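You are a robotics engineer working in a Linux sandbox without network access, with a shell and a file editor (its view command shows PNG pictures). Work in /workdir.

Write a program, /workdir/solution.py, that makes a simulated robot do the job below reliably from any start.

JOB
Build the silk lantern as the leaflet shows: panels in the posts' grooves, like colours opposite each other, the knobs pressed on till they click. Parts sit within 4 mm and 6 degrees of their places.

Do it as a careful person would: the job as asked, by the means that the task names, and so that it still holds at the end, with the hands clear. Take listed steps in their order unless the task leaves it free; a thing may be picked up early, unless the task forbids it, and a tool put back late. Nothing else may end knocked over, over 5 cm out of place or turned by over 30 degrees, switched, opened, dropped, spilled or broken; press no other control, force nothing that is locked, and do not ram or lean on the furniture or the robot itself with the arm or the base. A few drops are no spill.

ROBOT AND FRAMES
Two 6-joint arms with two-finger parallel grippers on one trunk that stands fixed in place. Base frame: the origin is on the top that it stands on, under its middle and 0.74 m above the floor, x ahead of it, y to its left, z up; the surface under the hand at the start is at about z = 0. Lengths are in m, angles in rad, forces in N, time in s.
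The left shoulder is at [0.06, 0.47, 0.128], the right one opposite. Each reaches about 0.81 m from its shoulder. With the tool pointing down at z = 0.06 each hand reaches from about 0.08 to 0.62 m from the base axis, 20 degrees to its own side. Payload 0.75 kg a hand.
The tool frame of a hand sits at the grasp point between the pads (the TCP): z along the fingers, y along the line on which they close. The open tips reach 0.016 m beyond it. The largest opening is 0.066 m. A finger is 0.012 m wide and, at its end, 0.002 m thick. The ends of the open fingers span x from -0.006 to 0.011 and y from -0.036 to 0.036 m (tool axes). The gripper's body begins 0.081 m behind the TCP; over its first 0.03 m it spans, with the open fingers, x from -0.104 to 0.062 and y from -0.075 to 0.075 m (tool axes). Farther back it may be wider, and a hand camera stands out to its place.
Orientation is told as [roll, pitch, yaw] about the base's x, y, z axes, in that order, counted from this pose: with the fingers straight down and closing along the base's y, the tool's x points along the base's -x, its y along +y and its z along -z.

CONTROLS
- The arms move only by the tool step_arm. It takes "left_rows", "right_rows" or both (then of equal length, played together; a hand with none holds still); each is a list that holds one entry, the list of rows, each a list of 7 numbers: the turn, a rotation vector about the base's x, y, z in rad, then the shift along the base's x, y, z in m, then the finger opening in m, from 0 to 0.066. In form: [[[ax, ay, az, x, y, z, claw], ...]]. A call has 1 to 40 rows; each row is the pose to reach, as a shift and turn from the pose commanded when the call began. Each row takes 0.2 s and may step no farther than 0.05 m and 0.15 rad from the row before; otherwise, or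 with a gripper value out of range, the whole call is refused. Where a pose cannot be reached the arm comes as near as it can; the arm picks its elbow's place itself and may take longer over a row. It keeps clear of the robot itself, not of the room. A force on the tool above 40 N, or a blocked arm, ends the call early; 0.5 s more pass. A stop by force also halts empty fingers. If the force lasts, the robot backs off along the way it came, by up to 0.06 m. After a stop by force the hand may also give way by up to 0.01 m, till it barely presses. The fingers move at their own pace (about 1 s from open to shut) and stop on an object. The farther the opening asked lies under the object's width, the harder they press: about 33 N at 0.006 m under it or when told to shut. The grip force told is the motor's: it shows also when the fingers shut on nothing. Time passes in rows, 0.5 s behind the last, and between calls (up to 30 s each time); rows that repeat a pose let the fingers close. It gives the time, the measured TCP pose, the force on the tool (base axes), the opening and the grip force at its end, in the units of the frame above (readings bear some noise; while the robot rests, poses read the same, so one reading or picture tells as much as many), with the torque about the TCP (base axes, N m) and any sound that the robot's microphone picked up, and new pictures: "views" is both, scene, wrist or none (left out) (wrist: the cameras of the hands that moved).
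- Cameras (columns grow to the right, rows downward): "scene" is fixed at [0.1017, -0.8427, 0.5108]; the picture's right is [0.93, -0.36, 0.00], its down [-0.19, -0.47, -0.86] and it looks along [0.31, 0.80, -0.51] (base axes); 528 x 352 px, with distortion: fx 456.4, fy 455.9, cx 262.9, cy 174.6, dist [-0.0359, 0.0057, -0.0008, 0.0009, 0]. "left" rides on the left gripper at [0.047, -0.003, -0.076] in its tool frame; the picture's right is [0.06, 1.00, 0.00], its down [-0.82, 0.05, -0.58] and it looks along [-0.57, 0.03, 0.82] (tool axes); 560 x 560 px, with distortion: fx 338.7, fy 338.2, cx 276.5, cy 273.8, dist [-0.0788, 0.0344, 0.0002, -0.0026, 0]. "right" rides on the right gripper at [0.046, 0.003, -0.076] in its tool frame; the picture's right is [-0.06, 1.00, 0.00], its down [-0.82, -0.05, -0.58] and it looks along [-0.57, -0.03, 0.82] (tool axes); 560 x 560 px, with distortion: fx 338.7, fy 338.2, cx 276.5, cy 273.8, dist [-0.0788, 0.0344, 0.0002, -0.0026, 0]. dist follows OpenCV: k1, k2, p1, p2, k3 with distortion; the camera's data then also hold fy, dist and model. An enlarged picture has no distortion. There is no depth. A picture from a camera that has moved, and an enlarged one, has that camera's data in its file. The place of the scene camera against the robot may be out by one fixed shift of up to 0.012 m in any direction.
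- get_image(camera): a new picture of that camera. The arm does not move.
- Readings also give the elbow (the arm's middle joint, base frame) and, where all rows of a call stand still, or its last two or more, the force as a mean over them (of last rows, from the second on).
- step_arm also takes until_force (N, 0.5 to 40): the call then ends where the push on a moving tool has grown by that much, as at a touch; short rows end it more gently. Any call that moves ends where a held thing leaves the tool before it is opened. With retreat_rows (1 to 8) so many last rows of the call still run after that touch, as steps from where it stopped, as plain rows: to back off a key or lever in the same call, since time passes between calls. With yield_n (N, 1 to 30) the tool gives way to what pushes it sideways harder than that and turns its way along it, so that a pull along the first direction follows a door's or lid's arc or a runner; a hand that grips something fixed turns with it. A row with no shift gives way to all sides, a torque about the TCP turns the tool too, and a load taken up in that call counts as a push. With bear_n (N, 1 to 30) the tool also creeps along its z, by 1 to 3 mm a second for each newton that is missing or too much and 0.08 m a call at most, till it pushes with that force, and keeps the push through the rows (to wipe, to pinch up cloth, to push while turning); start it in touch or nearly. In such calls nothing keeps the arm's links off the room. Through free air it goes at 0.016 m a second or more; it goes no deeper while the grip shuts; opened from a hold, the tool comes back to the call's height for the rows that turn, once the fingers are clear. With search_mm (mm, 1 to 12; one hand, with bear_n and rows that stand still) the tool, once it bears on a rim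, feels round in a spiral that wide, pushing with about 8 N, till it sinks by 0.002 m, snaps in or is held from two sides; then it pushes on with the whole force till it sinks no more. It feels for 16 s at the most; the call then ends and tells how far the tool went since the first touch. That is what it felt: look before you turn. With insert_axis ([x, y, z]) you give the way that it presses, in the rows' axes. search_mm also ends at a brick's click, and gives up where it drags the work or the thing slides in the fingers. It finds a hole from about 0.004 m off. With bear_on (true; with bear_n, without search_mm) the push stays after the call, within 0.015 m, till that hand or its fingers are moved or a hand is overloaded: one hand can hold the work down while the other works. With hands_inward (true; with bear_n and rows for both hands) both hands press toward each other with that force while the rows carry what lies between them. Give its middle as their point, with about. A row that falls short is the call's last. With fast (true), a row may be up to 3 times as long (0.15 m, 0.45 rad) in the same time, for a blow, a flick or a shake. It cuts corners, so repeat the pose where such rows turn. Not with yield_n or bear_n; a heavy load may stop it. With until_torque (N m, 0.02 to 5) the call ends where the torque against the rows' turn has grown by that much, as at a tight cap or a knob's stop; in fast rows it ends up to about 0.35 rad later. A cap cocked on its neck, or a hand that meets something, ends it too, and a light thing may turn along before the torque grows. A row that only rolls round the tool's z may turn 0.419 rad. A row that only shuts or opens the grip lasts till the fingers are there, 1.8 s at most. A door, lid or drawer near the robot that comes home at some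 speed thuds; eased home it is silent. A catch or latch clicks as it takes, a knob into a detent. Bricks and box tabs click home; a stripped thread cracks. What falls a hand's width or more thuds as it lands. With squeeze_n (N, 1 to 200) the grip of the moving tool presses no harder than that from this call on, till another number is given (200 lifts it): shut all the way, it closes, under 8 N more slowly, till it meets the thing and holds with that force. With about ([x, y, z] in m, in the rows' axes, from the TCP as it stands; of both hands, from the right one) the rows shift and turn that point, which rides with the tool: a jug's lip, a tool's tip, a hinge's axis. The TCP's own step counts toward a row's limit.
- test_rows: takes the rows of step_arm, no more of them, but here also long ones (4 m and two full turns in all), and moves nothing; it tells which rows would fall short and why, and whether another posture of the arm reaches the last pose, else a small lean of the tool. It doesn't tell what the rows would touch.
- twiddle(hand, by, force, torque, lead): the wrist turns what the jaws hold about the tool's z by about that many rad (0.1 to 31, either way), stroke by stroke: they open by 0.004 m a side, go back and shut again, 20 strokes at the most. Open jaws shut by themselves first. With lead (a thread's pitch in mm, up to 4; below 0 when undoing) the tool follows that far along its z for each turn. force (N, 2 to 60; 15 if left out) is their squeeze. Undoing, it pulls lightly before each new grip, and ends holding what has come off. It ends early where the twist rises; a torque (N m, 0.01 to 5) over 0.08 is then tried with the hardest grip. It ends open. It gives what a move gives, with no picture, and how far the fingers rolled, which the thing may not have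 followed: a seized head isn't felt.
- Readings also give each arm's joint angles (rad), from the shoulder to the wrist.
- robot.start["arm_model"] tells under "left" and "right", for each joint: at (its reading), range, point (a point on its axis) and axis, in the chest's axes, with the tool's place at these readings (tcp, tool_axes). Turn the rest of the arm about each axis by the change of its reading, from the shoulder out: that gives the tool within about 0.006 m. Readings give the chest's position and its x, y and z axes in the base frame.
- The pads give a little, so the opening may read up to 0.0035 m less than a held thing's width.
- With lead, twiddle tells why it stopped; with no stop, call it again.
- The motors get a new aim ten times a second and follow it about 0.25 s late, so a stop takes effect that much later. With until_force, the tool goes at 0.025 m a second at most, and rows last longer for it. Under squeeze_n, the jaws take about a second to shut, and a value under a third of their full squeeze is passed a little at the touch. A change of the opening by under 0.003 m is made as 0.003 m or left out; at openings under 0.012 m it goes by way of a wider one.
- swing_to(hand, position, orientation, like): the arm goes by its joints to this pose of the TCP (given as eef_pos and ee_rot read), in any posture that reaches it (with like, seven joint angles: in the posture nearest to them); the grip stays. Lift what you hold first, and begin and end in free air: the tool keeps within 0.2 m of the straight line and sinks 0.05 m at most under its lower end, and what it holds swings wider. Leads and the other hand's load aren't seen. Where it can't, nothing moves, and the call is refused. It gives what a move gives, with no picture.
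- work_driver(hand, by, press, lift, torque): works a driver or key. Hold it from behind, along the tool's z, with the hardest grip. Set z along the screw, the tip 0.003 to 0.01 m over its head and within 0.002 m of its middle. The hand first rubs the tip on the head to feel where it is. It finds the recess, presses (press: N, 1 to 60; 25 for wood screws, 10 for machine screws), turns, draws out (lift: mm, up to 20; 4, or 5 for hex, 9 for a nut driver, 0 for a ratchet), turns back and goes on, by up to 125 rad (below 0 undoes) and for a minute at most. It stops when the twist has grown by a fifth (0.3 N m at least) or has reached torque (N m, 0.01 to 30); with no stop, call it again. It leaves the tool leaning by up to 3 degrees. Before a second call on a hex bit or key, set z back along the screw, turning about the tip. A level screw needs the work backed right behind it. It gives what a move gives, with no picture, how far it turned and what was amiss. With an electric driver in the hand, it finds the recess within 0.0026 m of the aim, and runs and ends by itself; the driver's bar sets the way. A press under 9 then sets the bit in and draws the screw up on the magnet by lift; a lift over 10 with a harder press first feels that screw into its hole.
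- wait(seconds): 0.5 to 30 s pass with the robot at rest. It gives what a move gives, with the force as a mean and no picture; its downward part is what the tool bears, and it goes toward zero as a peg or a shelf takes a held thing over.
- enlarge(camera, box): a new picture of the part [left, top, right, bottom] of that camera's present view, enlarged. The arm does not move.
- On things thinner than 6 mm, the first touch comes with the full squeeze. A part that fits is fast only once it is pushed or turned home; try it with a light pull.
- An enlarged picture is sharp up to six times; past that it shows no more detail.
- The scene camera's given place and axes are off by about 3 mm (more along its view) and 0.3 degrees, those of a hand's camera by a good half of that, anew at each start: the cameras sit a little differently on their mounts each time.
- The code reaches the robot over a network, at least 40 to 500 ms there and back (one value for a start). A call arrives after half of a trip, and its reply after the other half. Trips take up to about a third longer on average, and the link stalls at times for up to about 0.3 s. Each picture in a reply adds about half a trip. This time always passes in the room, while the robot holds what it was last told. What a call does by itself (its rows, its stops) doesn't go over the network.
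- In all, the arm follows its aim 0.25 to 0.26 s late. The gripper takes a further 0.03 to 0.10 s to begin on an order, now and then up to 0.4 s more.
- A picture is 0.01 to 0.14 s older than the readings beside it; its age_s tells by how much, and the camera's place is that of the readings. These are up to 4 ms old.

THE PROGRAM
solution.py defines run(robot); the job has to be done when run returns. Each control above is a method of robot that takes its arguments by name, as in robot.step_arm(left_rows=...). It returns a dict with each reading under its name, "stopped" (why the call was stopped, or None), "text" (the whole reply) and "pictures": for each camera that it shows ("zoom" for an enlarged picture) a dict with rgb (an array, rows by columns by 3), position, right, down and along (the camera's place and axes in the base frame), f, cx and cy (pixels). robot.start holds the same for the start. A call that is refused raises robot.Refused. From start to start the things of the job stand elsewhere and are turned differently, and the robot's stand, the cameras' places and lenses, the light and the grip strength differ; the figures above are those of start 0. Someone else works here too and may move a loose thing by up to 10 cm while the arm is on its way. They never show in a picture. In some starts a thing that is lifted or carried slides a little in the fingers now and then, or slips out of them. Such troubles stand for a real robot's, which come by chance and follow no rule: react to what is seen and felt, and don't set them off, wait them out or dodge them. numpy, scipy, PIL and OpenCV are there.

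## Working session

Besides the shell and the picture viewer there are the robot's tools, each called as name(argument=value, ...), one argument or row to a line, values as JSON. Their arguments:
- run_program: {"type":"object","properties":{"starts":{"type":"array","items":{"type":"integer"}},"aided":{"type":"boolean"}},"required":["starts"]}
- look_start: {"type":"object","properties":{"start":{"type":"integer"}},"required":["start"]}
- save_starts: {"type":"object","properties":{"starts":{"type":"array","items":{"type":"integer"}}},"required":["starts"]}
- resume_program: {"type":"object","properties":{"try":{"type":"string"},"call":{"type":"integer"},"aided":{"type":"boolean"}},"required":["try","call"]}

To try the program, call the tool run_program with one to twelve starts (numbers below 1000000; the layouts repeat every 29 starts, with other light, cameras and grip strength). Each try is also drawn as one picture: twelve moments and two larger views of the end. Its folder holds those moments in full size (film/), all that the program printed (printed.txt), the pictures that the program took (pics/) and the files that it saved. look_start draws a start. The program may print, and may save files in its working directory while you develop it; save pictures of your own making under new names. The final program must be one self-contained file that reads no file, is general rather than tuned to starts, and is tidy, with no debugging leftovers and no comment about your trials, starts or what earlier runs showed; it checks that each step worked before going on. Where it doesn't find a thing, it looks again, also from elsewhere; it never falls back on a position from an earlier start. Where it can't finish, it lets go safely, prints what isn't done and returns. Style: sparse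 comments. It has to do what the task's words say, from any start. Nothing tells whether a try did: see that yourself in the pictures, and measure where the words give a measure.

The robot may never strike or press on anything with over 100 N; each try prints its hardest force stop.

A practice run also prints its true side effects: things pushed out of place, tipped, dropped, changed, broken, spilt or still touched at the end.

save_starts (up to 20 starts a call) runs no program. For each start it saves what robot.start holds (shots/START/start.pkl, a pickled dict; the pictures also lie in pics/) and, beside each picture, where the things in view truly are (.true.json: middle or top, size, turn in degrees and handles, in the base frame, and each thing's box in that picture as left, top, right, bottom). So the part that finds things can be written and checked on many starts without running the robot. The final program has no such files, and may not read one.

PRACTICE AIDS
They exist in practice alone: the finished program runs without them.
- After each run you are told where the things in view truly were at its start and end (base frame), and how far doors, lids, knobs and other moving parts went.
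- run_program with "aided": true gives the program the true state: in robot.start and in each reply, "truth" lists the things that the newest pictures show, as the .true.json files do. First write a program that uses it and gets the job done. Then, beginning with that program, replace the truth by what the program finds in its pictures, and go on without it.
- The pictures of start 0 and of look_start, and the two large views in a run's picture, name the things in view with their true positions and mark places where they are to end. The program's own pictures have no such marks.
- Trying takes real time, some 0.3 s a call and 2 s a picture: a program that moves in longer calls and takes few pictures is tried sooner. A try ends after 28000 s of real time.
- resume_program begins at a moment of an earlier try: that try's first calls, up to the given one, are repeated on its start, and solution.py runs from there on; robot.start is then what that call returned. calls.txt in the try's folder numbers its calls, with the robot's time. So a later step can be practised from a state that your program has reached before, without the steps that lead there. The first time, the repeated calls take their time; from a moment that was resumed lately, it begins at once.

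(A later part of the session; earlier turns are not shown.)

```bash
cd /workdir && sed -n 1,360p src/p6_job.py
```

```text
# ---------------------------------------------------------------- the job

SEATED = {'candle': spread((0.2, 0.2, 1), (0.4, 0.4, 1)), 'post': spread((0.2, 0.2, 0.8), (0.25, 0.25, 0.2)),
          'panel': spread((0.3, 0.1, 0.3), (0.6, 0.5, 0.3)), 'frame': spread((0.2, 0.2, 0.5), (0.7, 0.7, 0.4)),
          'knob': spread((1, 1, 1), (0.6, 0.6, 0.5))}
SLID = spread((0.1, 2.5, 0.1), (1.5, 0.05, 2))
BLURRED = spread((0.3, 0.5, 0.3), (0.1, 0.1, 0.3))
SIDEWAYS = np.array([1, 0, 1, 0, 1, 0])
AWKWARD = 1.5
TIPPED = pose((-0.017, 0, 0.019), rot_y(112 * DEG))


class Builder(Scene):

    def __init__(self, robot):
        super().__init__(robot)
        self.seats, self.homes, self.lost, self.backstops, self.setbacks = [], {}, [], [], 0

    def built(self):
        return [self.base] + [seat.part for seat in self.seats if seat.part]

    # ------------------------------------------------------------ taking and setting down

    def holder(self, part):
        return next((arm for arm in (self.right, self.left) if arm.held is part), None)

    def take(self, arm, part, G, upright=True):
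        """Closes the hand on a part by the grasp G, coming from above or else along the fingers."""
        kind, reach = KINDS[part.name], Reach(arm, upright=upright)
        above = reach.away(part.pose() @ G)
        if not self.holder(part):
            self.homes[part] = [(part.parent, part.T)]
        arm.claw = kind.open
        height = next((h for h in (0.06, 0.045) if reach.strain(part.pose() @ G, h) < 2
                       and reach.free(part.pose() @ G, h, kind.open, part)), kind.lift)
        arm.travel(arm.tool.joints_for(shifted(part.pose() @ G, above * height)))
        for height in (0.022, 0.0):
            before = part.pose()
            self.world.doubt(part, spread((0.5, 0, 0), 0) * (part.name == 'panel'))
            score = self.track([arm.look()], [part], [ON_TABLE * k for k in (0.3, 1, 2.5)], part.level(above))
            if score is not None and score < 1.2 or norm((part.pose() - before)[:3, 3]) > 0.02:
                raise Astray(part)
            if part.name == 'knob' and score and score < 1.62:
                self.check_rest(part, arm.view)
            arm.straight(shifted(part.pose() @ G, above * (height + 3 * MM)), 0.008)
        miss = arm.settle(part.pose() @ G, np.zeros((1, 3)), 0.9 * MM, 3, above)
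        arm.grip(0.0, kind.squeeze)
        say('grip', part.name, arm.opening / MM, miss / MM, (inv(G) @ inv(part.pose()) @ arm.pose())[:3, 3] / MM)
        askew = 0.02 * norm(G[::2, 1]) * (part.name == 'panel')
        if not max(1.5 * MM, kind.width - 4.2 * MM) < arm.opening < kind.width + 1.2 * MM + askew:
            arm.grip(kind.open)
            raise Astray(part, 'was missed')
        self.hold(arm, part, G)

    def check_rest(self, knob, view):
        """A knob looks much the same on its head or its side."""
        saved, axis = self.world.snapshot(), knob.pose()[:3, 2]
        if self.recognise(knob, [], [view]) > 1.4 and knob.pose()[:3, 2] @ axis < 0.9:
            raise Trouble('the knob rests another way up')
        self.world.restore(saved)

    def hold(self, arm, part, G):
        """Takes a part to be where the closed pads put it."""
        off = inv(arm.pose()) @ part.pose() @ G
        G = squared(G) if part.name == 'panel' else G
        self.world.place(part, arm.tool, pose(off[:3, 3] * (1, 0, 1), rot_y(turn_of(off)[1])) @ inv(G), np.zeros(6))
        self.world.doubt(part, spread((1.5 if part.name in ('knob', 'candle') else 0.3, 1, 0.3), (0.8, 0.3, 0.8)), G)
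        arm.held = part
        self.G = G  # dev

    def pick(self, arm, part, G):
        kind, in_lantern = KINDS[part.name], part.parent is self.base
        self.take(arm, part, G)
        arm.rise(max(kind.lift, (kind.entry + 0.03 - part.pose()[2, 3]) * in_lantern), 0.006)

    def let_go(self, arm, by=0.012):
        part, arm.held = arm.held, None
        self.world.place(part, None, part.pose(), spread(1, 1.5))
        arm.grip(min(WIDE, KINDS[part.name].width + by))

    def set_down(self, arm, T):
        part = arm.held
        arm.travel(arm.tool.joints_for(shifted(T @ inv(part.T), Z * 0.04)))
        self.track([arm.look()], [part], [SLID * k for k in (0.6, 1.5, 4)], arm.pads(), 1.65)
        arm.straight(shifted(T @ inv(part.T), Z * 6 * MM), 0.008)
        arm.straight(shifted(T @ inv(part.T), -Z * MM), 0.002, learn=0, rest=1)
        self.let_go(arm)
        self.world.place(part, None, T, ON_TABLE)
        arm.rise(0.05, 0.008)

    @contextlib.contextmanager
    def foresight(self, part):
        """Gives the right hand's reach as it will be once it is this part's turn."""
        self.world.keep_out['lantern'] = plain_shape((-70, -70, 0), (70, 70, 185), BLACK), self.base.pose()
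        try:
            yield Reach(self.right, self.all('post') + self.all('panel') if part.name in ('knob', 'frame') else ())
        finally:
            del self.world.keep_out['lantern']

    def bare_spots(self, part, lying=False):
        """Places on the table from which the right hand takes a part with ease; a lying one points to its shoulder."""
        disc = cv2.circle(np.zeros((29, 29), np.float32), (14, 14), 14, 1, -1)
        places = Plan(self.views, (0.08, -0.54), (0.48, 0.14)).search([(TABLE, 0.0, disc / disc.sum())], count=70, apart=0.035)
        places = [T for score, T in places if score > 0.6]
        if lying:
            places = [T @ pose(R=rot_z(np.arctan2(y, x) + swing)) @ LYING[part.name] for T in places for swing in (0, -0.6, 0.6)
                      for x, y, _ in [self.right.chain.shoulder - T[:3, 3]]]
        places = np.array(places).reshape(-1, 4, 4)
        others = self.world.obstacles(but=[part])
        with self.foresight(part) as reach:
            return [Spot(T, 4 if lying and part.name == 'post' else 12) for T in places[gaps(part.shape, places, others) > 0.03]
                    if reach.can_take(part, T, 8 if lying else 0.2)]

    def set_aside(self, part, spots=None, ways=None):
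        """Takes a part to a bare spot, with either hand. False if neither can."""
        spots = self.bare_spots(part) if spots is None else spots
        for arm in (self.right, self.left):
            if self.holder(part) not in (arm, None):
                continue
            if arm is self.left:
                self.park(self.right)
            plan = best_plan(arm, part, spots, ways=ways)
            if plan:
                G, spot, turn = plan
                say('note', 'aside', bool(ways), part.name, arm.side, spot.T[:2, 3], G[:3, 2])
                if not arm.held:
                    self.pick(arm, part, G)
                self.set_down(arm, spot.T @ turn)
                self.park(self.left)
                return True
        return False

    def put_away(self, arm):
        """Lets go of a part just above a bare spot, however it sits in the hand. False if there is none."""
        part, reach = arm.held, Reach(arm)
        low = pose(Z * (max(0.027, apply(part.T, part.shape.cloud)[:, 2].max()) + 2 * MM), TOOL_DOWN)
        for T in (spot.T @ turn @ low for spot in self.bare_spots(part) for turn in spot.turns):
            if reach.strain(T, 0.04) < 2 and reach.free(T, 0.04, WIDE, part):
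                arm.travel(arm.tool.joints_for(shifted(T, Z * 0.04)))
                arm.straight(T, 0.004, learn=0)
                self.let_go(arm)
                arm.rise(0.05, 0.008)
                return True
        return False

    def tip_over(self, knob):
        """Lets go of a knob that stood on its head at such a tilt that it falls on its side."""
        spots = [Spot(spot.T @ turn @ TIPPED, 12) for spot in self.bare_spots(knob)[:6] for turn in spot.turns[::2]]
        return self.set_aside(knob, spots, list(head_grasps()))

    def stand_up(self, part):
        """Stands a part on a bare spot. If it rests awkwardly, it is first laid elsewhere or pushed clear."""
        for _ in range(5):
            arm = self.holder(part)
            if self.set_aside(part):
                return
            if part.name == 'knob' and tilt_of(part.pose()) > 130 * DEG:
                moved = self.tip_over(part)
            elif part.name in LYING and self.set_aside(part, self.bare_spots(part, lying=True), list(cross_grasps(part.name))):
                continue
            else:
                moved = False
            if moved or (self.put_away(arm) if arm else self.push(part, shove((self.left, self.right), part))):
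                self.seek(part, [(None, part.T)])
            elif arm or not self.clear_round(part):
                break
        raise Trouble('cannot stand the %s up' % part.name)

    # ------------------------------------------------------------ seating

    def steady(self):
        """A post that nothing touches stands upright in its socket."""
        for seat in self.seats:
            if seat.name == 'post' and seat.part:
                off = inv(seat.T) @ seat.part.T
                top = apply(off, Z * POST_WOOD) * (1, 1, 0)
                foot = np.clip(top, -0.6 * MM, 0.6 * MM)
                R = rot_of(np.cross(Z, np.clip(top - foot, -3 * MM, 3 * MM)) * 0.4 / POST_WOOD) @ rot_z(np.clip(yaw_of(off), -0.05, 0.05))
                self.world.place(seat.part, self.base, seat.T @ pose(foot, R), SEATED['post'])

    def landmarks(self, but=()):
        return [part for part in self.built() if part.name not in ('panel', 'knob') and part not in but]

    def follow_lantern(self, view, but=()):
        """Measures the lantern in a view. Gives the parts that served as landmarks."""
        self.steady()
        fixed = self.landmarks(but)
        score = self.track([view], fixed, [NUDGED * k for k in (1, 5, 16)], good=1.4, by_colour=False)
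        if score is not None and score < 1.05:
            raise Astray(self.base)
        return fixed

    def inspect(self):
        """Measures the lantern from above."""
        arm, top = self.right, apply(self.base.pose(), Z * POST_TOP)
        view = self.peek(arm, top, 0.27, within=25 * DEG, ignore=self.built()) or self.peek(arm, top, 0.25, ignore=self.built())
        if view:
            fixed = self.follow_lantern(view)
            fit(self.world, [zoom for zoom in [arm.zoom(apply(self.base.pose(), square(0.07, POST_TOP)))] if zoom], fixed)
        say('inspect', [np.r_[apply(inv(s.T) @ s.part.T, Z * POST_WOOD)[:2] / MM, yaw_of(inv(s.T) @ s.part.T) / DEG] for s in self.seats[1:5] if s.name == 'post' and s.part])

    def gauge(self, arm, earlier=None, clear=1.05):
        """Finds how a panel sits between the pads, from its top corners or, given a list of earlier views, also its foot.

        Gives the enlarged views and how far the corners were off.
        """
        part, world, whole = arm.held, self.world, earlier is not None
        near = np.sign(apply(inv(part.T), arm.camera.T[:3, 3])[0])
        corners = (np.array([(-48, 0, 114), (48, 0, 114), (48, 0, 0)]) * (near, 1, 1) * MM)[:2 + whole]
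        zooms = [arm.zoom(apply(part.pose(), corners[:1]), 140), arm.zoom(apply(part.pose(), corners[1:]), 150 + 70 * whole)]
        if not all(zooms):
            raise Trouble('the panel has swung out of view')
        for _ in range(1 + 2 * whole):
            T = inv(arm.camera.T) @ part.T
            ends = [bar_end([pair[k > 0] for pair in [zooms, *(earlier or ())]], T, corner, k != 1, 0.7 * (not whole))
                    for k, corner in enumerate(corners)]
            ways, misses, scores = map(np.array, zip(*ends))
            say('  gauge', misses / MM, scores)
            off = np.abs(misses).max() if scores[:2].min() > 1.05 and scores[-1] > clear else np.inf
            if whole or 0.6 * MM < off < np.inf:
                world.doubt(part, SLID * (1, 1, 1, 1, 0, 1), arm.pads())
                A = adjoint(inv(T)) @ world.relative(part, arm.camera)
                world.update(np.c_[np.cross(corners, ways), ways] @ A, misses * (scores > 0.65), np.full(len(corners), 0.1 * MM))
            if whole:
                world.doubt(part, BLURRED * SIDEWAYS, arm.pads())
                fit(world, zooms, [part])
            if off < 0.4 * MM:
                break
        return zooms, off

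    def sight(self, arm, seat, close=True, touching=False):
        """Measures the held part and its seat. Gives how far a panel's corners were off."""
        part, kind, world = arm.held, KINDS[seat.name], self.world
        view = arm.look()
        fixed = self.follow_lantern(view, seat.supports() if touching else ())
        zooms, off = [], 0
        if seat.name != 'panel':
            score = self.track([view], [part], [SLID * k for k in (0.6, 1.5, 4)], arm.pads(), 1.65)
            if score is not None and score < 1.1:
                raise Trouble('cannot tell how the %s sits in the hand' % part.name)
        elif part.pose()[2, 3] > POST_TOP - 0.012:
            zooms, off = self.gauge(arm)
        if close:
            marks = Marks(world, view, part).points
            zooms += [arm.zoom(apply(part.pose(), points)) for points in kind.sights
                      if (norm(marks - points.mean(0)) < np.ptp(points[:, 0])).any()]
            world.doubt(part, BLURRED * (SIDEWAYS if seat.name == 'panel' else 1), arm.pads())
            world.doubt(self.base, NUDGED)
            fine = fit(world, [zoom for zoom in zooms if zoom], fixed + [part])
            say('  zoom', [(b.name, *f) for b, f in fine.items() if f[1]])
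        say('sight', turn_of(part.T @ self.G) / DEG, (part.T @ self.G)[:3, 3] / MM)
        return off

    def seat_it(self, arm, seat, turn):
        part, kind = arm.held, KINDS[seat.name]

        def aim(depth, offset=np.eye(4)):
            return shifted(seat.pose(depth) @ offset @ turn @ inv(part.T), Z * (seat.depth() - depth))

        def sunk():
            return seat.depth() - apply(inv(seat.pose()) @ part.pose(), kind.feet)[:, 2].max()

        def state():
            return apply(inv(seat.pose() @ turn) @ part.pose(), kind.feet[:2]) / MM - (kind.feet[:2] + Z * seat.depth()) / MM

        def backdrops():
            """Shifts toward the lantern's middle at which a panel's foot stands out, best against the table."""
            outside = [y for y in (-0.042, -0.048, -0.054) for T in [aim(-HOVER - 4 * MM, pose(Y * y))]
                       if arm.strain(T) < 1.5 and arm.clearance([arm.tool.joints_for(T)])[0] > 0.012]
            return outside + [0.019, 0.025, 0.031]

        def line_up(attempt):
            if seat.name == 'panel':
                earlier = []
                for k, inward in enumerate(backdrops() + backdrops()[:2]):
                    arm.straight(aim(-HOVER - (12, 3)[k % 2] * MM, pose(Y * inward)))
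                    zooms, off = self.gauge(arm, earlier, np.interp(k, (1, 5), (1.05, 0.75)))
                    if earlier and off < 0.4 * MM:
                        break
                    earlier = [zooms]
                else:
                    raise Trouble('cannot tell how the panel sits in the hand')
                arm.straight(aim(-HOVER), 0.006)
                self.sight(arm, seat, False)
                arm.settle(aim(-0.026), apply(part.T, kind.feet), MM, 4)
            for height in (9 * MM, 4 * MM):
                arm.straight(aim(-height), 0.004)
                if MM < self.sight(arm, seat) < np.inf or sunk() < -height - 4 * MM:
                    return False
            x, y, yaw = RNG.normal(size=3) * np.clip(attempt - 1, 0, 3) * (0.17 * MM, 0.17 * MM, 0.15 * DEG)
            miss = arm.settle(aim(-1.8 * MM, pose((x, y, 0), rot_z(yaw))), apply(part.T, kind.feet), kind.within)
            say('settled', seat.name, attempt, miss / MM, state())
            return True

        def lower(depth, first):
            arm.straight(shifted(arm.pose(), Z * (sunk() - depth)) if first else aim(depth), 0.0015 if depth < 0.015 else 0.004, learn=0)
            felt = sunk()
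            try:
                self.sight(arm, seat, False, touching=True)
            except Astray:  # a part that is stuck bends the wrist
                return False
            say('  stage', depth / MM, felt / MM, sunk() / MM, state())
            aside = norm((apply(inv(seat.pose() @ turn) @ part.pose(), kind.feet) - kind.feet)[:, :2]).max()
            if seat.name == 'panel' and aside > 4.5 * MM:
                return False
            if depth > 0.1:
                return sunk() > depth - 0.012
            return sunk() > 0.95 * depth - 2 * MM and (depth > 0.015 or felt - sunk() < 1.5 * MM)

        height = 0.04 if arm.strain(aim(-0.04)) < 1.5 else HOVER
        arm.travel(arm.tool.joints_for(aim(-height, pose(Y * backdrops()[0] * (seat.name == 'panel')))))
        for attempt in range(3 if seat.name == 'knob' else 6):
            self.sight(arm, seat, False)
            if line_up(attempt) and all(lower(depth, depth == kind.stages[0]) for depth in kind.stages):
                break
            arm.rise(sunk() + (HOVER if seat.name == 'panel' else 0.012), 0.004)
        else:
            raise Trouble('the %s does not go in' % seat.name)

    def press(self, arm):
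        """Pushes straight down, harder step by step, until something clicks. Gives whether it did."""
        start = T = arm.pose()
        for _ in range(18):
            T = shifted(T, (start - arm.pose())[:3, 3] * (0.6, 0.6, 0) - Z * 2 * MM)
            if 'snap' in arm.sounds or not arm.follow([arm.tool.joints_for(T)], step=0.003, learn=0, rest=1):
                break
            say('press', (arm.pose() - start)[:3, 3] / MM, arm.reply['right_ft_force'])
        arm.follow([arm.q], learn=0)
        return 'snap' in arm.sounds

    def tamp(self, arm, knob):
        """Presses on a knob with the shut fingertips. Gives whether it clicked."""
        top, reach = apply(knob.pose(), Z * 0.025), Reach(arm)
        ways = [(cost + reach.strain(T, 0.03), T) for G, cost in grasps('knob')
                for T in [pose(top - G[:3, :3] @ (2.5 * MM, 0, 16 * MM), G[:3, :3])]]
        cost, T = min(ways, key=lambda way: way[0])
        arm.claw = 0.0
        arm.travel(arm.tool.joints_for(shifted(T, Z * 0.03)))
        arm.settle(shifted(T, Z * 3 * MM), np.zeros((1, 3)), MM, 3)
        arm.straight(T, 0.002)
        clicked = self.press(arm)
        arm.rise(0.04, 0.008)
        return clicked

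    def leave(self, arm, seat, turn):
        """Lets go of a seated part and checks that it stays."""
        part, heard = arm.held, len(arm.sounds)
        self.let_go(arm)
        self.world.place(part, self.base, inv(self.base.pose()) @ seat.pose() @ turn, SEATED[seat.name])
        self.homes[part] = [(self.base, part.T)]
        seat.part = part
        arm.rise(0.05, 0.008)
        view = arm.look()
        self.follow_lantern(view)
        score = self.track([view], [part], [np.zeros(6)])
        say('seated', seat.name, score, turn_of(inv(seat.T @ turn) @ part.T) / DEG, (inv(seat.T @ turn) @ part.T)[:3, 3] / MM)
        if score is not None and score < 1.48 or 'thud' in arm.sounds[heard:] or not seat.holds(part):
            seat.part = None
```

```bash
cd /workdir && sed -n 360,710p src/p6_job.py
```

```text
            seat.part = None
            raise Astray(part)

    # ------------------------------------------------------------ fallen things

    def touch_down(self, arm, T):
        """Feels for the table under the pose T. Gives the shift from there to just clear of it."""
        for height in (0.01, 0.007):
            arm.straight(shifted(T, Z * height), 0.008)
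        rest = arm.force()
        for height in np.arange(5, -5, -1.2) * MM:
            if not arm.straight(shifted(T, Z * height), 0.002, learn=0) or (arm.force() - rest)[2] > 4:
                break
        say('touch', arm.side, height / MM, (arm.pose() - T)[:3, 3] / MM, arm.force())
        return Z * (np.clip((arm.pose() - T)[2, 3], 0, 4 * MM) + 0.8 * MM)

    def hover(self, arm, part, T, opening):
        """Takes a hand above the pose T and measures a part on the table from there. Gives how that moved it."""
        before, arm.claw = part.pose(), opening
        middle = apply(before, part.shape.middle) * (1, 1, 0)
        arm.travel(arm.tool.joints_for(shifted(T, Z * 0.04)))
        self.track([arm.look()], [part], [ON_TABLE * k for k in (0.3, 1)], part.level())
        moved = part.pose() @ inv(before)
        return pose(apply(moved, middle) * (1, 1, 0), rot_z(yaw_of(moved))) @ pose(-middle)

    def push(self, part, push):
        """Carries out a push. False if there is none."""
        if not push:
            return False
        arm = push.arm
        say('note', 'push', push.arm.side, push.opening, push.frames[0][:2, 3] / MM, push.frames[-1][:2, 3] / MM)
        push.frames[0] = self.hover(arm, part, push.start(), push.opening) @ push.frames[0]
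        floor = self.touch_down(arm, push.start())
        arm.glide([shifted(F @ push.hand, floor) for F in push.between(6)])
        arm.straight(shifted(push.frames[-1] @ pose(-X * 6 * MM) @ push.hand, floor + Z * 2 * MM), 0.004, learn=0)
        arm.rise(0.05, 0.008)
        self.world.place(part, None, push.frames[-1] @ inv(push.frames[0]) @ part.pose(), ON_TABLE)
        return True

    def scoop(self, part, scoop):
        """Gives whether the hand got hold of the panel."""
        arm, helper = scoop.arm, scoop.helper
        say('note', 'scoop', scoop.arm.side, bool(scoop.helper), scoop.frame[:2, 3] / MM, scoop.frame[:2, 0], scoop.side, scoop.way, scoop.rise, scoop.lean)
        if helper:
            moved = self.hover(helper, part, scoop.stop, Scoop.OPEN)
            scoop.frame, stop = moved @ scoop.frame, moved @ scoop.stop
            helper.straight(shifted(stop, self.touch_down(helper, stop) - Z * 1.5 * MM), 0.002, learn=0)
        scoop.frame = self.hover(arm, part, scoop.start(), Scoop.OPEN) @ scoop.frame
        inside = inv(scoop.frame) @ part.pose()
        scoop.frame = shifted(scoop.frame, self.touch_down(arm, scoop.start()))
        arm.glide([scoop.start(), blend(scoop.start(), scoop.tool(), 0.7)])
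        for share in (1, 0.75, 0.55):
            if arm.follow([arm.tool.joints_for(T) for T in [scoop.tool(), *scoop.tools(6, share)]], 0.004, learn=0):
                break
            scoop.frame = shifted(scoop.frame, Z * 0.5 * MM)
            arm.straight(shifted(scoop.start(), Z * MM), 0.004, learn=0)
        if scoop.wall:
            scoop.gap += 0.01
            self.backstops.append(scoop.wall)
            self.world.place(scoop.wall, None, shifted(scoop.wall.pose(), scoop.frame[:3, 0] * 0.01), ON_TABLE)
        arm.grip(0.0, KINDS['panel'].squeeze)
        say('note', 'scooped', arm.opening / MM)
        if 1.5 * MM < arm.opening < 9 * MM:
            self.world.place(part, None, scoop.tilted(scoop.rise + 9) @ inside, np.zeros(6))
            self.hold(arm, part, inv(part.pose()) @ arm.pose())
        else:
            arm.grip(Scoop.OPEN)
        if helper:
            helper.straight(helper.pose() @ pose(-Z * 0.03), 0.008)
            helper.rise(0.04)
        arm.straight(shifted(arm.pose(), Z * 0.07 - scoop.frame[:3, 0] * 0.008), 0.006)
        if helper:
            self.park(helper)
        return arm.held is part

    def clear_round(self, fallen):
        """Moves the frame or a knob from beside a fallen thing to a far spot or the empty holder. Gives whether it did."""
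        middle = apply(fallen.pose(), fallen.shape.middle)

        def distance(part, T):
            return min(norm(T[:3, 3] - middle), off_middle(T) + 0.05) - part.shape.radius

        loose = [part for part in self.all('frame') + self.all('knob') if not part.parent and part is not fallen]
        for part in sorted(loose, key=lambda part: distance(part, part.pose())):
            if distance(part, part.pose()) > 0.14:
                break
            spots = [Spot(holder.pose() @ pose(Z * STAND_TOP, rot_z(yaw * DEG)), 4) for holder in self.world.bodies()
                     if holder.name == 'holder' and part.name == 'frame' and part.pose()[2, 3] < 0.01 for yaw in (0, 22, 45, 67)]
            others = self.world.things(but=[part])
            spots = [spot for spot in spots if gaps(part.shape, shifted(spot.T, Z * 0.012)[None], others)[0] > 8 * MM]
            spots = spots or [spot for spot in self.bare_spots(part) if distance(part, spot.T) > 0.17]
            if self.set_aside(part, spots):
                return True
        return False

    def rescue(self, part):
        """Gets a fallen panel into either hand."""
        arms = self.left, self.right
        for _ in range(12):
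            walls = [self.base] + [body for body in self.world.bodies() if body.shape.stuff[0] == PINE and self.backstops.count(body) < 2]
            for arm in arms:
                self.park(arm)
            hold, level = rim_hold(arms, part, part.pose()), flat_pose(part.pose())
            if hold:
                arm, G = hold
                say('note', 'rim', arm.side, G[:3, 3] / MM, G[:3, 2])
                self.take(arm, part, G, False)
                arm.rise(max(0.06, 0.04 - apply(part.pose(), part.shape.cloud)[:, 2].min()), 0.006)
                return
            flat = apply(part.pose(), part.shape.cloud)[:, 2].max() < 0.011
            scoop = flat and min(scoops(arms, part, level, walls), key=lambda way: way[0] + RNG.random(), default=(0, None))[1]
            push = flat and not scoop and next_push(arms, part, level, walls)
            if not (scoop or push) and self.clear_round(part):
                continue
            if not (scoop or push):
                push = flat and next_push(arms, part, level, walls, self.all('knob') + self.all('frame')) or shove(arms, part)
                if not push:
                    break
            if push:
                self.push(part, push)
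            elif scoop and self.scoop(part, scoop):
                return
            self.seek(part, [(None, part.T)])
        raise Trouble('cannot get hold of the fallen panel')

    # ------------------------------------------------------------ fetching

    def face(self, arm, giver, part):
        """Measures a panel in the other hand by a look at its face."""
        middle, way = apply(part.pose(), part.shape.middle), part.pose()[:3, 1]
        view = self.peek(arm, middle, 0.25, way * np.sign(way @ (middle - arm.chain.shoulder - 0.3 * Z)), 60 * DEG, [part])
        if view:
            self.track([view], [part], [SLID * k for k in (1, 3, 6)], giver.pads(), 1.65)

    def hand_over(self, giver, taker, part, wanted):
        """One hand holds a panel out, and the other takes it by one of the wanted grasps. Gives that one, or None."""
        self.park(taker)
        meet = meeting(giver, taker, part, wanted)
        if not meet:
            return None
        own, q, G = meet
        say('pass', giver.side, giver.tool.pose_at(q)[:3, 3], own[:3, 2], own[:3, 3], tilt_of(giver.tool.pose_at(q) @ inv(own)) / DEG)
        if not giver.held:
            self.pick(giver, part, own)
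        giver.travel(q)
        self.world.doubt(part, SLID * 2, giver.pads())
        if self.setbacks:
            self.face(taker, giver, part)
        self.take(taker, part, G, False)
        giver.held = None
        giver.grip(KINDS['panel'].open)
        giver.straight(giver.pose() @ pose(-Z * 0.06))
        self.park(giver)
        return G

    def pick_for(self, part, seats, limit=np.inf):
        """Picks a resting part up with the right hand, if it can then be seated. Gives (grasp, seat, turn), or None."""
        plan = None if self.holder(part) else best_plan(self.right, part, seats, limit)
        if plan:
            self.pick(self.right, part, plan[0])
        return plan

    def fetch_panel(self, part, seats):
        """Gets a panel's top into the right hand, passing it from hand to hand where needed."""
        left, right = self.left, self.right
        if not self.holder(part) and not part.parent:
            self.rescue(part)
        plan = self.pick_for(part, seats, AWKWARD)
        if plan:
            return plan
        options = list(plans(right, part, seats))
        tops, sides = [G for G, *_ in options], [G for G, _ in side_grasps() if abs(G[0, 2]) > 0.8]
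        for _ in range(4):
            if not right.held:
                taken = self.hand_over(left, right, part, tops)
                plan = next((option for option in options if option[0] is taken), None) or self.pick_for(part, seats)
                if plan:
                    break
            useful = [side for top in tops for side in sides if apart(left, side, top)]
            if (left.held or self.hand_over(right, left, part, useful[:8]) is None) \
                    and (right.held or self.hand_over(left, right, part, sides) is None):
                break
        return plan

    def fetch(self, part, seats):
        """Gets a part into the right hand. Gives (grasp, seat, turn)."""
        if part.name == 'panel':
            plan = self.fetch_panel(part, seats)
        else:
            if self.holder(part) or part.name != 'frame' and tilt_of(part.pose()) > 10 * DEG:
                self.stand_up(part)
            if part.shape is self.shapes['plain post']:
                turn, = self.find_grooves(part, [pose()])
                self.world.place(part, None, part.pose() @ turn, ON_TABLE)
                part.shape = self.shapes['post']
            plan = self.pick_for(part, seats, AWKWARD)
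            if not plan:
                self.set_aside(part)
                plan = self.pick_for(part, seats)
            if not plan:
                self.stand_up(part)
                plan = self.pick_for(part, seats)
        if not plan:
            raise Astray(part, 'is hard to get at')
        return plan

    # ------------------------------------------------------------ the steps

    def make_room(self):
        """Draws the base nearer if a side is out of reach, and moves what the lantern would put out of reach."""
        for _ in range(2):
            if hardest_panel(self.right, self.seats, np.zeros(3)) > 0.7:
                self.draw_base()
        for part in self.all('knob') + self.all('frame'):
            with self.foresight(part) as reach:
                easy = reach.can_take(part, part.pose(), AWKWARD)
            if not easy:
                self.set_aside(part)

    def draw_base(self):
        """Pulls the base along by the shut fingertips in its hollow."""
        arm, base = self.right, self.base
        others = self.world.obstacles(but=[base])
        toward = unit((arm.chain.shoulder - base.pose()[:3, 3]) * (1, 1, 0))
        shifts = [rot_z(angle * DEG) @ toward * far * MM for angle in range(-60, 61, 15) for far in (15, 25, 35, 45)]
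        shifts = [(min(hardest_panel(arm, self.seats, shift), 9) + 10 * norm(shift) - shift @ toward, shift) for shift in shifts
                  if gaps(base.shape, np.array([shifted(base.pose(), shift * t) for t in (0.5, 1)]), others).min() > 0.01]
        if not shifts:
            return
        shift = min(shifts, key=lambda pair: pair[0])[1]
        say('note', 'draw', shift * 1000)
        heading = np.arctan2(-shift[1], -shift[0])
        arm.claw = 0.0
        arm.travel(arm.tool.joints_for(pose(apply(base.pose(), Z * 0.09), rot_z(heading) @ TOOL_DOWN)))
        self.follow_lantern(arm.look())
        T = pose(apply(base.pose(), Z * (BASE_TOP + 4 * MM)), rot_z(heading) @ TOOL_DOWN)
        arm.straight(T, 0.008)
        arm.straight(shifted(T, shift + unit(shift) * 0.012), 0.004, learn=0)
        arm.straight(shifted(T, shift), 0.004, learn=0)
        arm.rise(0.07)
        self.world.place(base, None, shifted(base.pose(), shift), ON_TABLE * 1.5)
        self.follow_lantern(arm.look())

    def open_seats(self, part):
        seats = [seat for seat in self.seats if seat.name == part.name and not seat.part]
        if part.name != 'panel':
            return seats
        return [seat for seat in seats if seat.opposite.part and seat.opposite.part.shape is part.shape] \
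            or [seat for seat in seats if not seat.opposite.part]

    def well_held(self, part):
        """Whether a part could be seated as it sits in the hand."""
        if part.name != 'panel':
            return part.name != 'knob' and part.shape is not self.shapes['plain post']
        return any(norm(off[:3, 3]) < 0.02 and norm(turn_of(off)) < 0.3 for G, _ in grasps('panel') for off in [part.T @ G])

    def install(self, name, count):
        """Sees to it that this many parts of a kind are in their seats."""
        arm = self.right
        if sum(part.name == name for part in self.built()) >= count:
            return
        loose = [part for part in self.all(name) if part not in self.built()]
        loose.sort(key=lambda part: (part.parent is not None, norm(part.pose()[:3, 3] - arm.chain.shoulder)))
        part = arm.held or self.left.held or loose[self.setbacks // 3 % len(loose)]
        plan = None
        if arm.held and self.setbacks % 2 and self.well_held(part):
            plan = best_plan(arm, part, self.open_seats(part))
        elif name in ('panel', 'frame') and not self.holder(part):
            self.inspect()
        say('plan', name)
        _, seat, turn = plan or self.fetch(part, self.open_seats(part))
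        self.homes[part][1:] = [(self.base, seat.T @ turn)]
        arm.sounds = ''
        self.seat_it(arm, seat, turn)
        clicked = name != 'knob' or self.press(arm)
        self.leave(arm, seat, turn)
        if not (clicked or self.tamp(arm, part)):
            print('No click was heard from a knob.')

    def recover(self):
        """Gets the hands clear, and finds what was lost."""
        for arm in (self.right, self.left):
            arm.note(self.robot.wait(seconds=0.5))
            arm.check_grip()
            if arm is self.right or not arm.held:
                deep = KINDS[arm.held.name].entry + HOVER - arm.held.pose()[2, 3] if arm.held else 0
                if arm.pose()[2, 3] < 0.27 or deep > 0:
                    arm.rise(max(0.05, deep), 0.008)
        while self.lost:
            thing = self.lost[0]
            if not self.holder(thing):
                self.seek(thing, self.homes.get(thing, [(thing.parent, thing.T)]))
                for seat in self.open_seats(thing):
                    if seat.holds(thing):
                        seat.part = thing
                        if thing.name == 'knob':
                            self.right.sounds = ''
                            self.tamp(self.right, thing)
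            self.lost.pop(0)

    def persist(self, step, *arguments):
        """Tries a step until it works."""
        for count in range(8):
            self.setbacks = count
            try:
                if count:
                    self.recover()
                return step(*arguments)
            except Defeat:
                raise
            except Exception as trouble:
                print('Setback:', trouble)
                say('note', trouble if isinstance(trouble, (Trouble, self.robot.Refused)) else _tb.format_exc())
                if isinstance(trouble, Astray) and trouble.thing not in self.lost:
                    self.lost.append(trouble.thing)
        raise Trouble('gave up after too many setbacks')

    def build(self):
        self.survey()
        self.seats = lantern_seats(self.base)
        self.persist(self.make_room)
        for name, total in (('candle', 1), ('post', 4), ('panel', 4), ('frame', 1), ('knob', 4)):
            for count in range(1, total + 1):
                self.persist(self.install, name, count)
        self.persist(self.inspect)

    def stand_clear(self):
        """Sets down whatever is still held, and parks the arms."""
        for arm in (self.right, self.left):
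                if arm.held:
                    self.recover()
                    plan = best_plan(arm, arm.held, self.bare_spots(arm.held))
                    if plan:
                        self.set_down(arm, plan[1].T @ plan[2])
                    else:
                        self.put_away(arm)
                self.park(arm)


def run(robot):
    builder = Builder(robot)
    try:
        builder.build()
    except Exception as trouble:
        undone = [seat.name for seat in builder.seats if not seat.part] or ['all']
        print('Stopped: %s. Not in place: %s.' % (trouble, ', '.join(undone)))
    builder.stand_clear()
```

```bash
cd /workdir && awk 'length>130 {print FILENAME":"FNR": "$0}' src/p*.py | grep -v " say(" ; grep -n "score" src/p2_vision.py | head -40; grep -n "who" src/p2_vision.py; cat ed.py
```

```text
src/p2_vision.py:598:             valid = (view.open[2::4, 2::4] > 0.99) & (x > 0) & (x < 0.78) & (y > -0.555) & (y < 0.27) & (z < 0.2) & (stuff != PAPER)
src/p2_vision.py:661:             if all(norm(apply(T, self.points)[:, None] - apply(other, self.points)).min(1).mean() > 0.15 * self.shape.radius for other in found):
src/p3_arm.py:25:         near[near] = shape.distance(((other.middle - p[near])[:, None] @ R[near])[:, 0]) < other.radius + FAR if near.any() else []
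src/p3_arm.py:243:         """How far each piece of the arm is from each thing, at each of these joint angles. load is (body, its pose in the tool)."""
src/p3_arm.py:327:             new = q + RNG.random() ** 2 * (RNG.normal(size=6) * (0.1, 0.12, 0.12, 0.3, 0.2, 0.3) + ((a + b) / 2 - q) * RNG.random())
src/p3_arm.py:328:             if self.chain.room(new) > 0.05 and risk(a, new) + risk(new, b) < 0.995 * (risk(a, q) + risk(q, b)) and free(a, new) and free(new, b):
src/p4_scene.py:215:                                           (0.42, -0.02), (0.22, 0.0))), (left, ((0.27, -0.02), (0.33, -0.12), (0.3, 0.12), (0.45, 0.08)))):
src/p4_scene.py:261:             view = self.peek(arm, target, distance, -Z - 0.5 * outward, 50 * DEG, [part for part in self.parts if part.within(thing)], floor)
src/p4_scene.py:312:             edges = self.track(clearest, [part for part in self.parts if part.within(node)], [sigma], node.level(), by_colour=False) or 0
src/p4_scene.py:342:             trials += [(None, T, spread((3, 3, 20), (3, 3, 0.7)) if small else spread((0.01, 0.01, 6), (4, 4, 0.05)), 0.1) for T in rests]
src/p5_grasps.py:61:     for yaw, lean, z in itertools.product(np.arange(0, 360, 90 if name == 'post' else 30), (90, 70, 110, -90, -70, -110, 135, -135), heights):
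src/p5_grasps.py:227:     ways = sorted(((G, cost + reach.strain(T @ G, kind.lift)) for G, cost in (*side_grasps(), *corner_grasps())), key=lambda way: way[1])
src/p5_grasps.py:272:             if min(apply(T @ G, finger.shape.cloud + Y * side * kind.open / 2)[:, 2].min() for finger, side in zip(arm.fingers, (-1, 1))) > -2 * MM:
src/p5_grasps.py:273:                 options.append((cost + toward.strain(T @ G, kind.lift) + up.strain(T @ G, 0.06) / 2 + 0.4 * RNG.random(), G, toward, up))
src/p5_grasps.py:333:         return [self.tool(*step) for step in [steps[0], *np.concatenate(np.linspace(steps[:-1], steps[1:], count + 1, axis=1)[:, 1:])]]
src/p5_grasps.py:353:             stops = [(works(other, [T @ pose(-Z * 0.03), shifted(T, Z * 0.03), T], Scoop.OPEN, part) / 2, shifted(T, Z * MM)) for T in stops]
src/p5_grasps.py:355:         for lean, side, way, rise in itertools.product((0, 10), (-1, 1), (-1, 1), (35, 60) if wall else (30,)) if cost < np.inf else ():
src/p5_grasps.py:380:         turns = itertools.product((0, 180), (13, -8, -25), [0]) if opening else itertools.product(range(0, 360, 60), (20, -15), (0, -25, 25))
src/p5_grasps.py:428:         if abs(skew) < 50 * DEG and -4 * MM < far < 0.2 and abs(y - corner[1]) < width - 0.025 and (abs(y) < width - 6 * MM or abs(skew) < 0.1):
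src/p5_grasps.py:448:                 queue.extend((cost + more, k, wall, path + [Push(frames, half)]) for more, frames, wall in strokes(frame, half, walls)
src/p5_grasps.py:458:         openings = (SPREAD, 0.0) if cost < 0.3 and len(push.frames) == 2 and norm((end - push.frames[0])[:2, 3]) < 0.06 else (SPREAD,)
src/p5_grasps.py:459:         if key not in seen and passes(push.half, push.frames, part.world.obstacles(but=[part, wall, *light])) and push.assign(arms, part, openings):
src/p6_job.py:180:                 R = rot_of(np.cross(Z, np.clip(top - foot, -3 * MM, 3 * MM)) * 0.4 / POST_WOOD) @ rot_z(np.clip(yaw_of(off), -0.05, 0.05))
src/p6_job.py:298:             arm.straight(shifted(arm.pose(), Z * (sunk() - depth)) if first else aim(depth), 0.0015 if depth < 0.015 else 0.004, learn=0)
src/p6_job.py:459:             walls = [self.base] + [body for body in self.world.bodies() if body.shape.stuff[0] == PINE and self.backstops.count(body) < 2]
395:            score = (g / (g + 0.25)).mean(0) - 0.004 * (z ** 2).sum(1)
396:            best = z[np.argsort(-score)[:count // 20]]
459:def end_scores(view, pixels, joint, free):
475:    score = level(across, 0) - 0.5 * (s / 0.02) ** 2 + 0.4 * step / (step + 0.2)
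477:        score += 0.8 * level(most(across, 7), joint) - 0.6 * level(most(across, max(1, int(-8 * joint / MM) - 20)), joint / 2)
479:        score += 0.7 * (level(sides, -2.2 * MM, 24) - level(sides, 2.2 * MM, 24))
480:        score -= np.interp(s - 8 * MM, s, np.clip(most(step, 101) * 2 - 0.4, 0, 1))
481:        score -= 0.4 * np.clip(1.5 * outside / (across + 0.005) - 0.5, 0, 1)
482:    score[(across < np.maximum(most(across, 7), 0.002)) | ~view.inside(pixels[:, 32], 12)] = 0
483:    return score
498:    scores = np.array([end_scores(view, view.pixels(points), joint if corner[2] else 0, free) for view in views])
500:        scores[:, s < top + 2 * MM] = 0
501:    near = np.array([most(score, 5) for score in scores])
503:    return way, s[(scores * (np.abs(s - s[best]) < 0.3 * MM)).argmax(1)].mean(), near[:, best].min()
571:        """The best places for a pattern, as (score, pose)."""
572:        scores = np.zeros((len(yaws), *self.grid.shape[:2]), np.float32)
574:            for score, yaw in zip(scores, yaws):
576:                score += cv2.filter2D(self.cut(stuff, z), -1, cv2.warpAffine(kernel, turn, kernel.shape),
578:        best, found = np.where(self.barred, -9, scores.max(0)), []
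581:            found.append((float(best[i, j]), pose(np.r_[self.grid[i, j], 0], rot_z(yaws[scores[:, i, j].argmax()]))))
620:    def scores(self, poses, sharp=1):
646:            return self.scores(poses, sharp) - (0 if rests else 0.5 * np.maximum(lowest - BASE_TOP, 0))
656:            scores = judge(tried, int(step < 0.005)).reshape(-1, 30)
657:            order = np.argsort(-scores.max(1))[:max(12, len(poses) - 4)]
658:            poses = tried[order * 30 + scores.argmax(1)[order]]
6:    """A frame whose pose in its parent is being estimated."""
199:        self.open = cv2.resize(np.float32(~np.isin(self.who, numbers)), tuple(self.size))
204:        depth, who, _ = cast(self.bodies, T, rays, -1.5 * MM)
205:        self.who = who.reshape(self.grid.shape[:2])
208:        tones = self.tones[2::4, 2::4].reshape(-1, 3)[(who < 0) & (x > 0.1) & (x < 0.52) & (np.abs(y + 0.17) < 0.38)]
261:    who, stuff = np.full(len(rays), -1), np.full(len(rays), TABLE)
275:        depth[near[hit]], who[near[hit]] = enter.min(1)[hit], number
277:    return depth, who, stuff
323:        far, who, stuff = (v.reshape(2, -1) for v in cast(bodies, camera, view.rays(sides)))
324:        free &= ~((who != me) & (far < depth - 3 * MM)).any(0) & (who == me).any(0)
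325:        free &= (rows[:, 10] == 0) | ((who == me).all(0) & (stuff[0] != stuff[1]))
515:    _, who, stuff = cast(bodies, T, view.rays(pixels), 0.25 * MM)
516:    mine = who == bodies.index(body)
596:            depth, who, stuff = (v.reshape(view.who.shape) for v in cast(known, T, rays.reshape(-1, 3), -1.5 * MM))
def sub(path, old, new, count=1):
    p='/workdir/src/'+path if not path.startswith('/') else path
    import glob
    p=glob.glob(p+'*')[0]
    s=open(p).read()
    assert s.count(old)>=1, ('missing',path,old[:60])
    assert count!=1 or s.count(old)==1, ('many',path,old[:60])
    open(p,'w').write(s.replace(old,new))
def between(path,a,b,new):
    import glob
    p=glob.glob('/workdir/src/'+path+'*')[0]; s=open(p).read(); i=s.index(a); j=s.index(b,i) if b else len(s); open(p,'w').write(s[:i]+new+s[j:])
```

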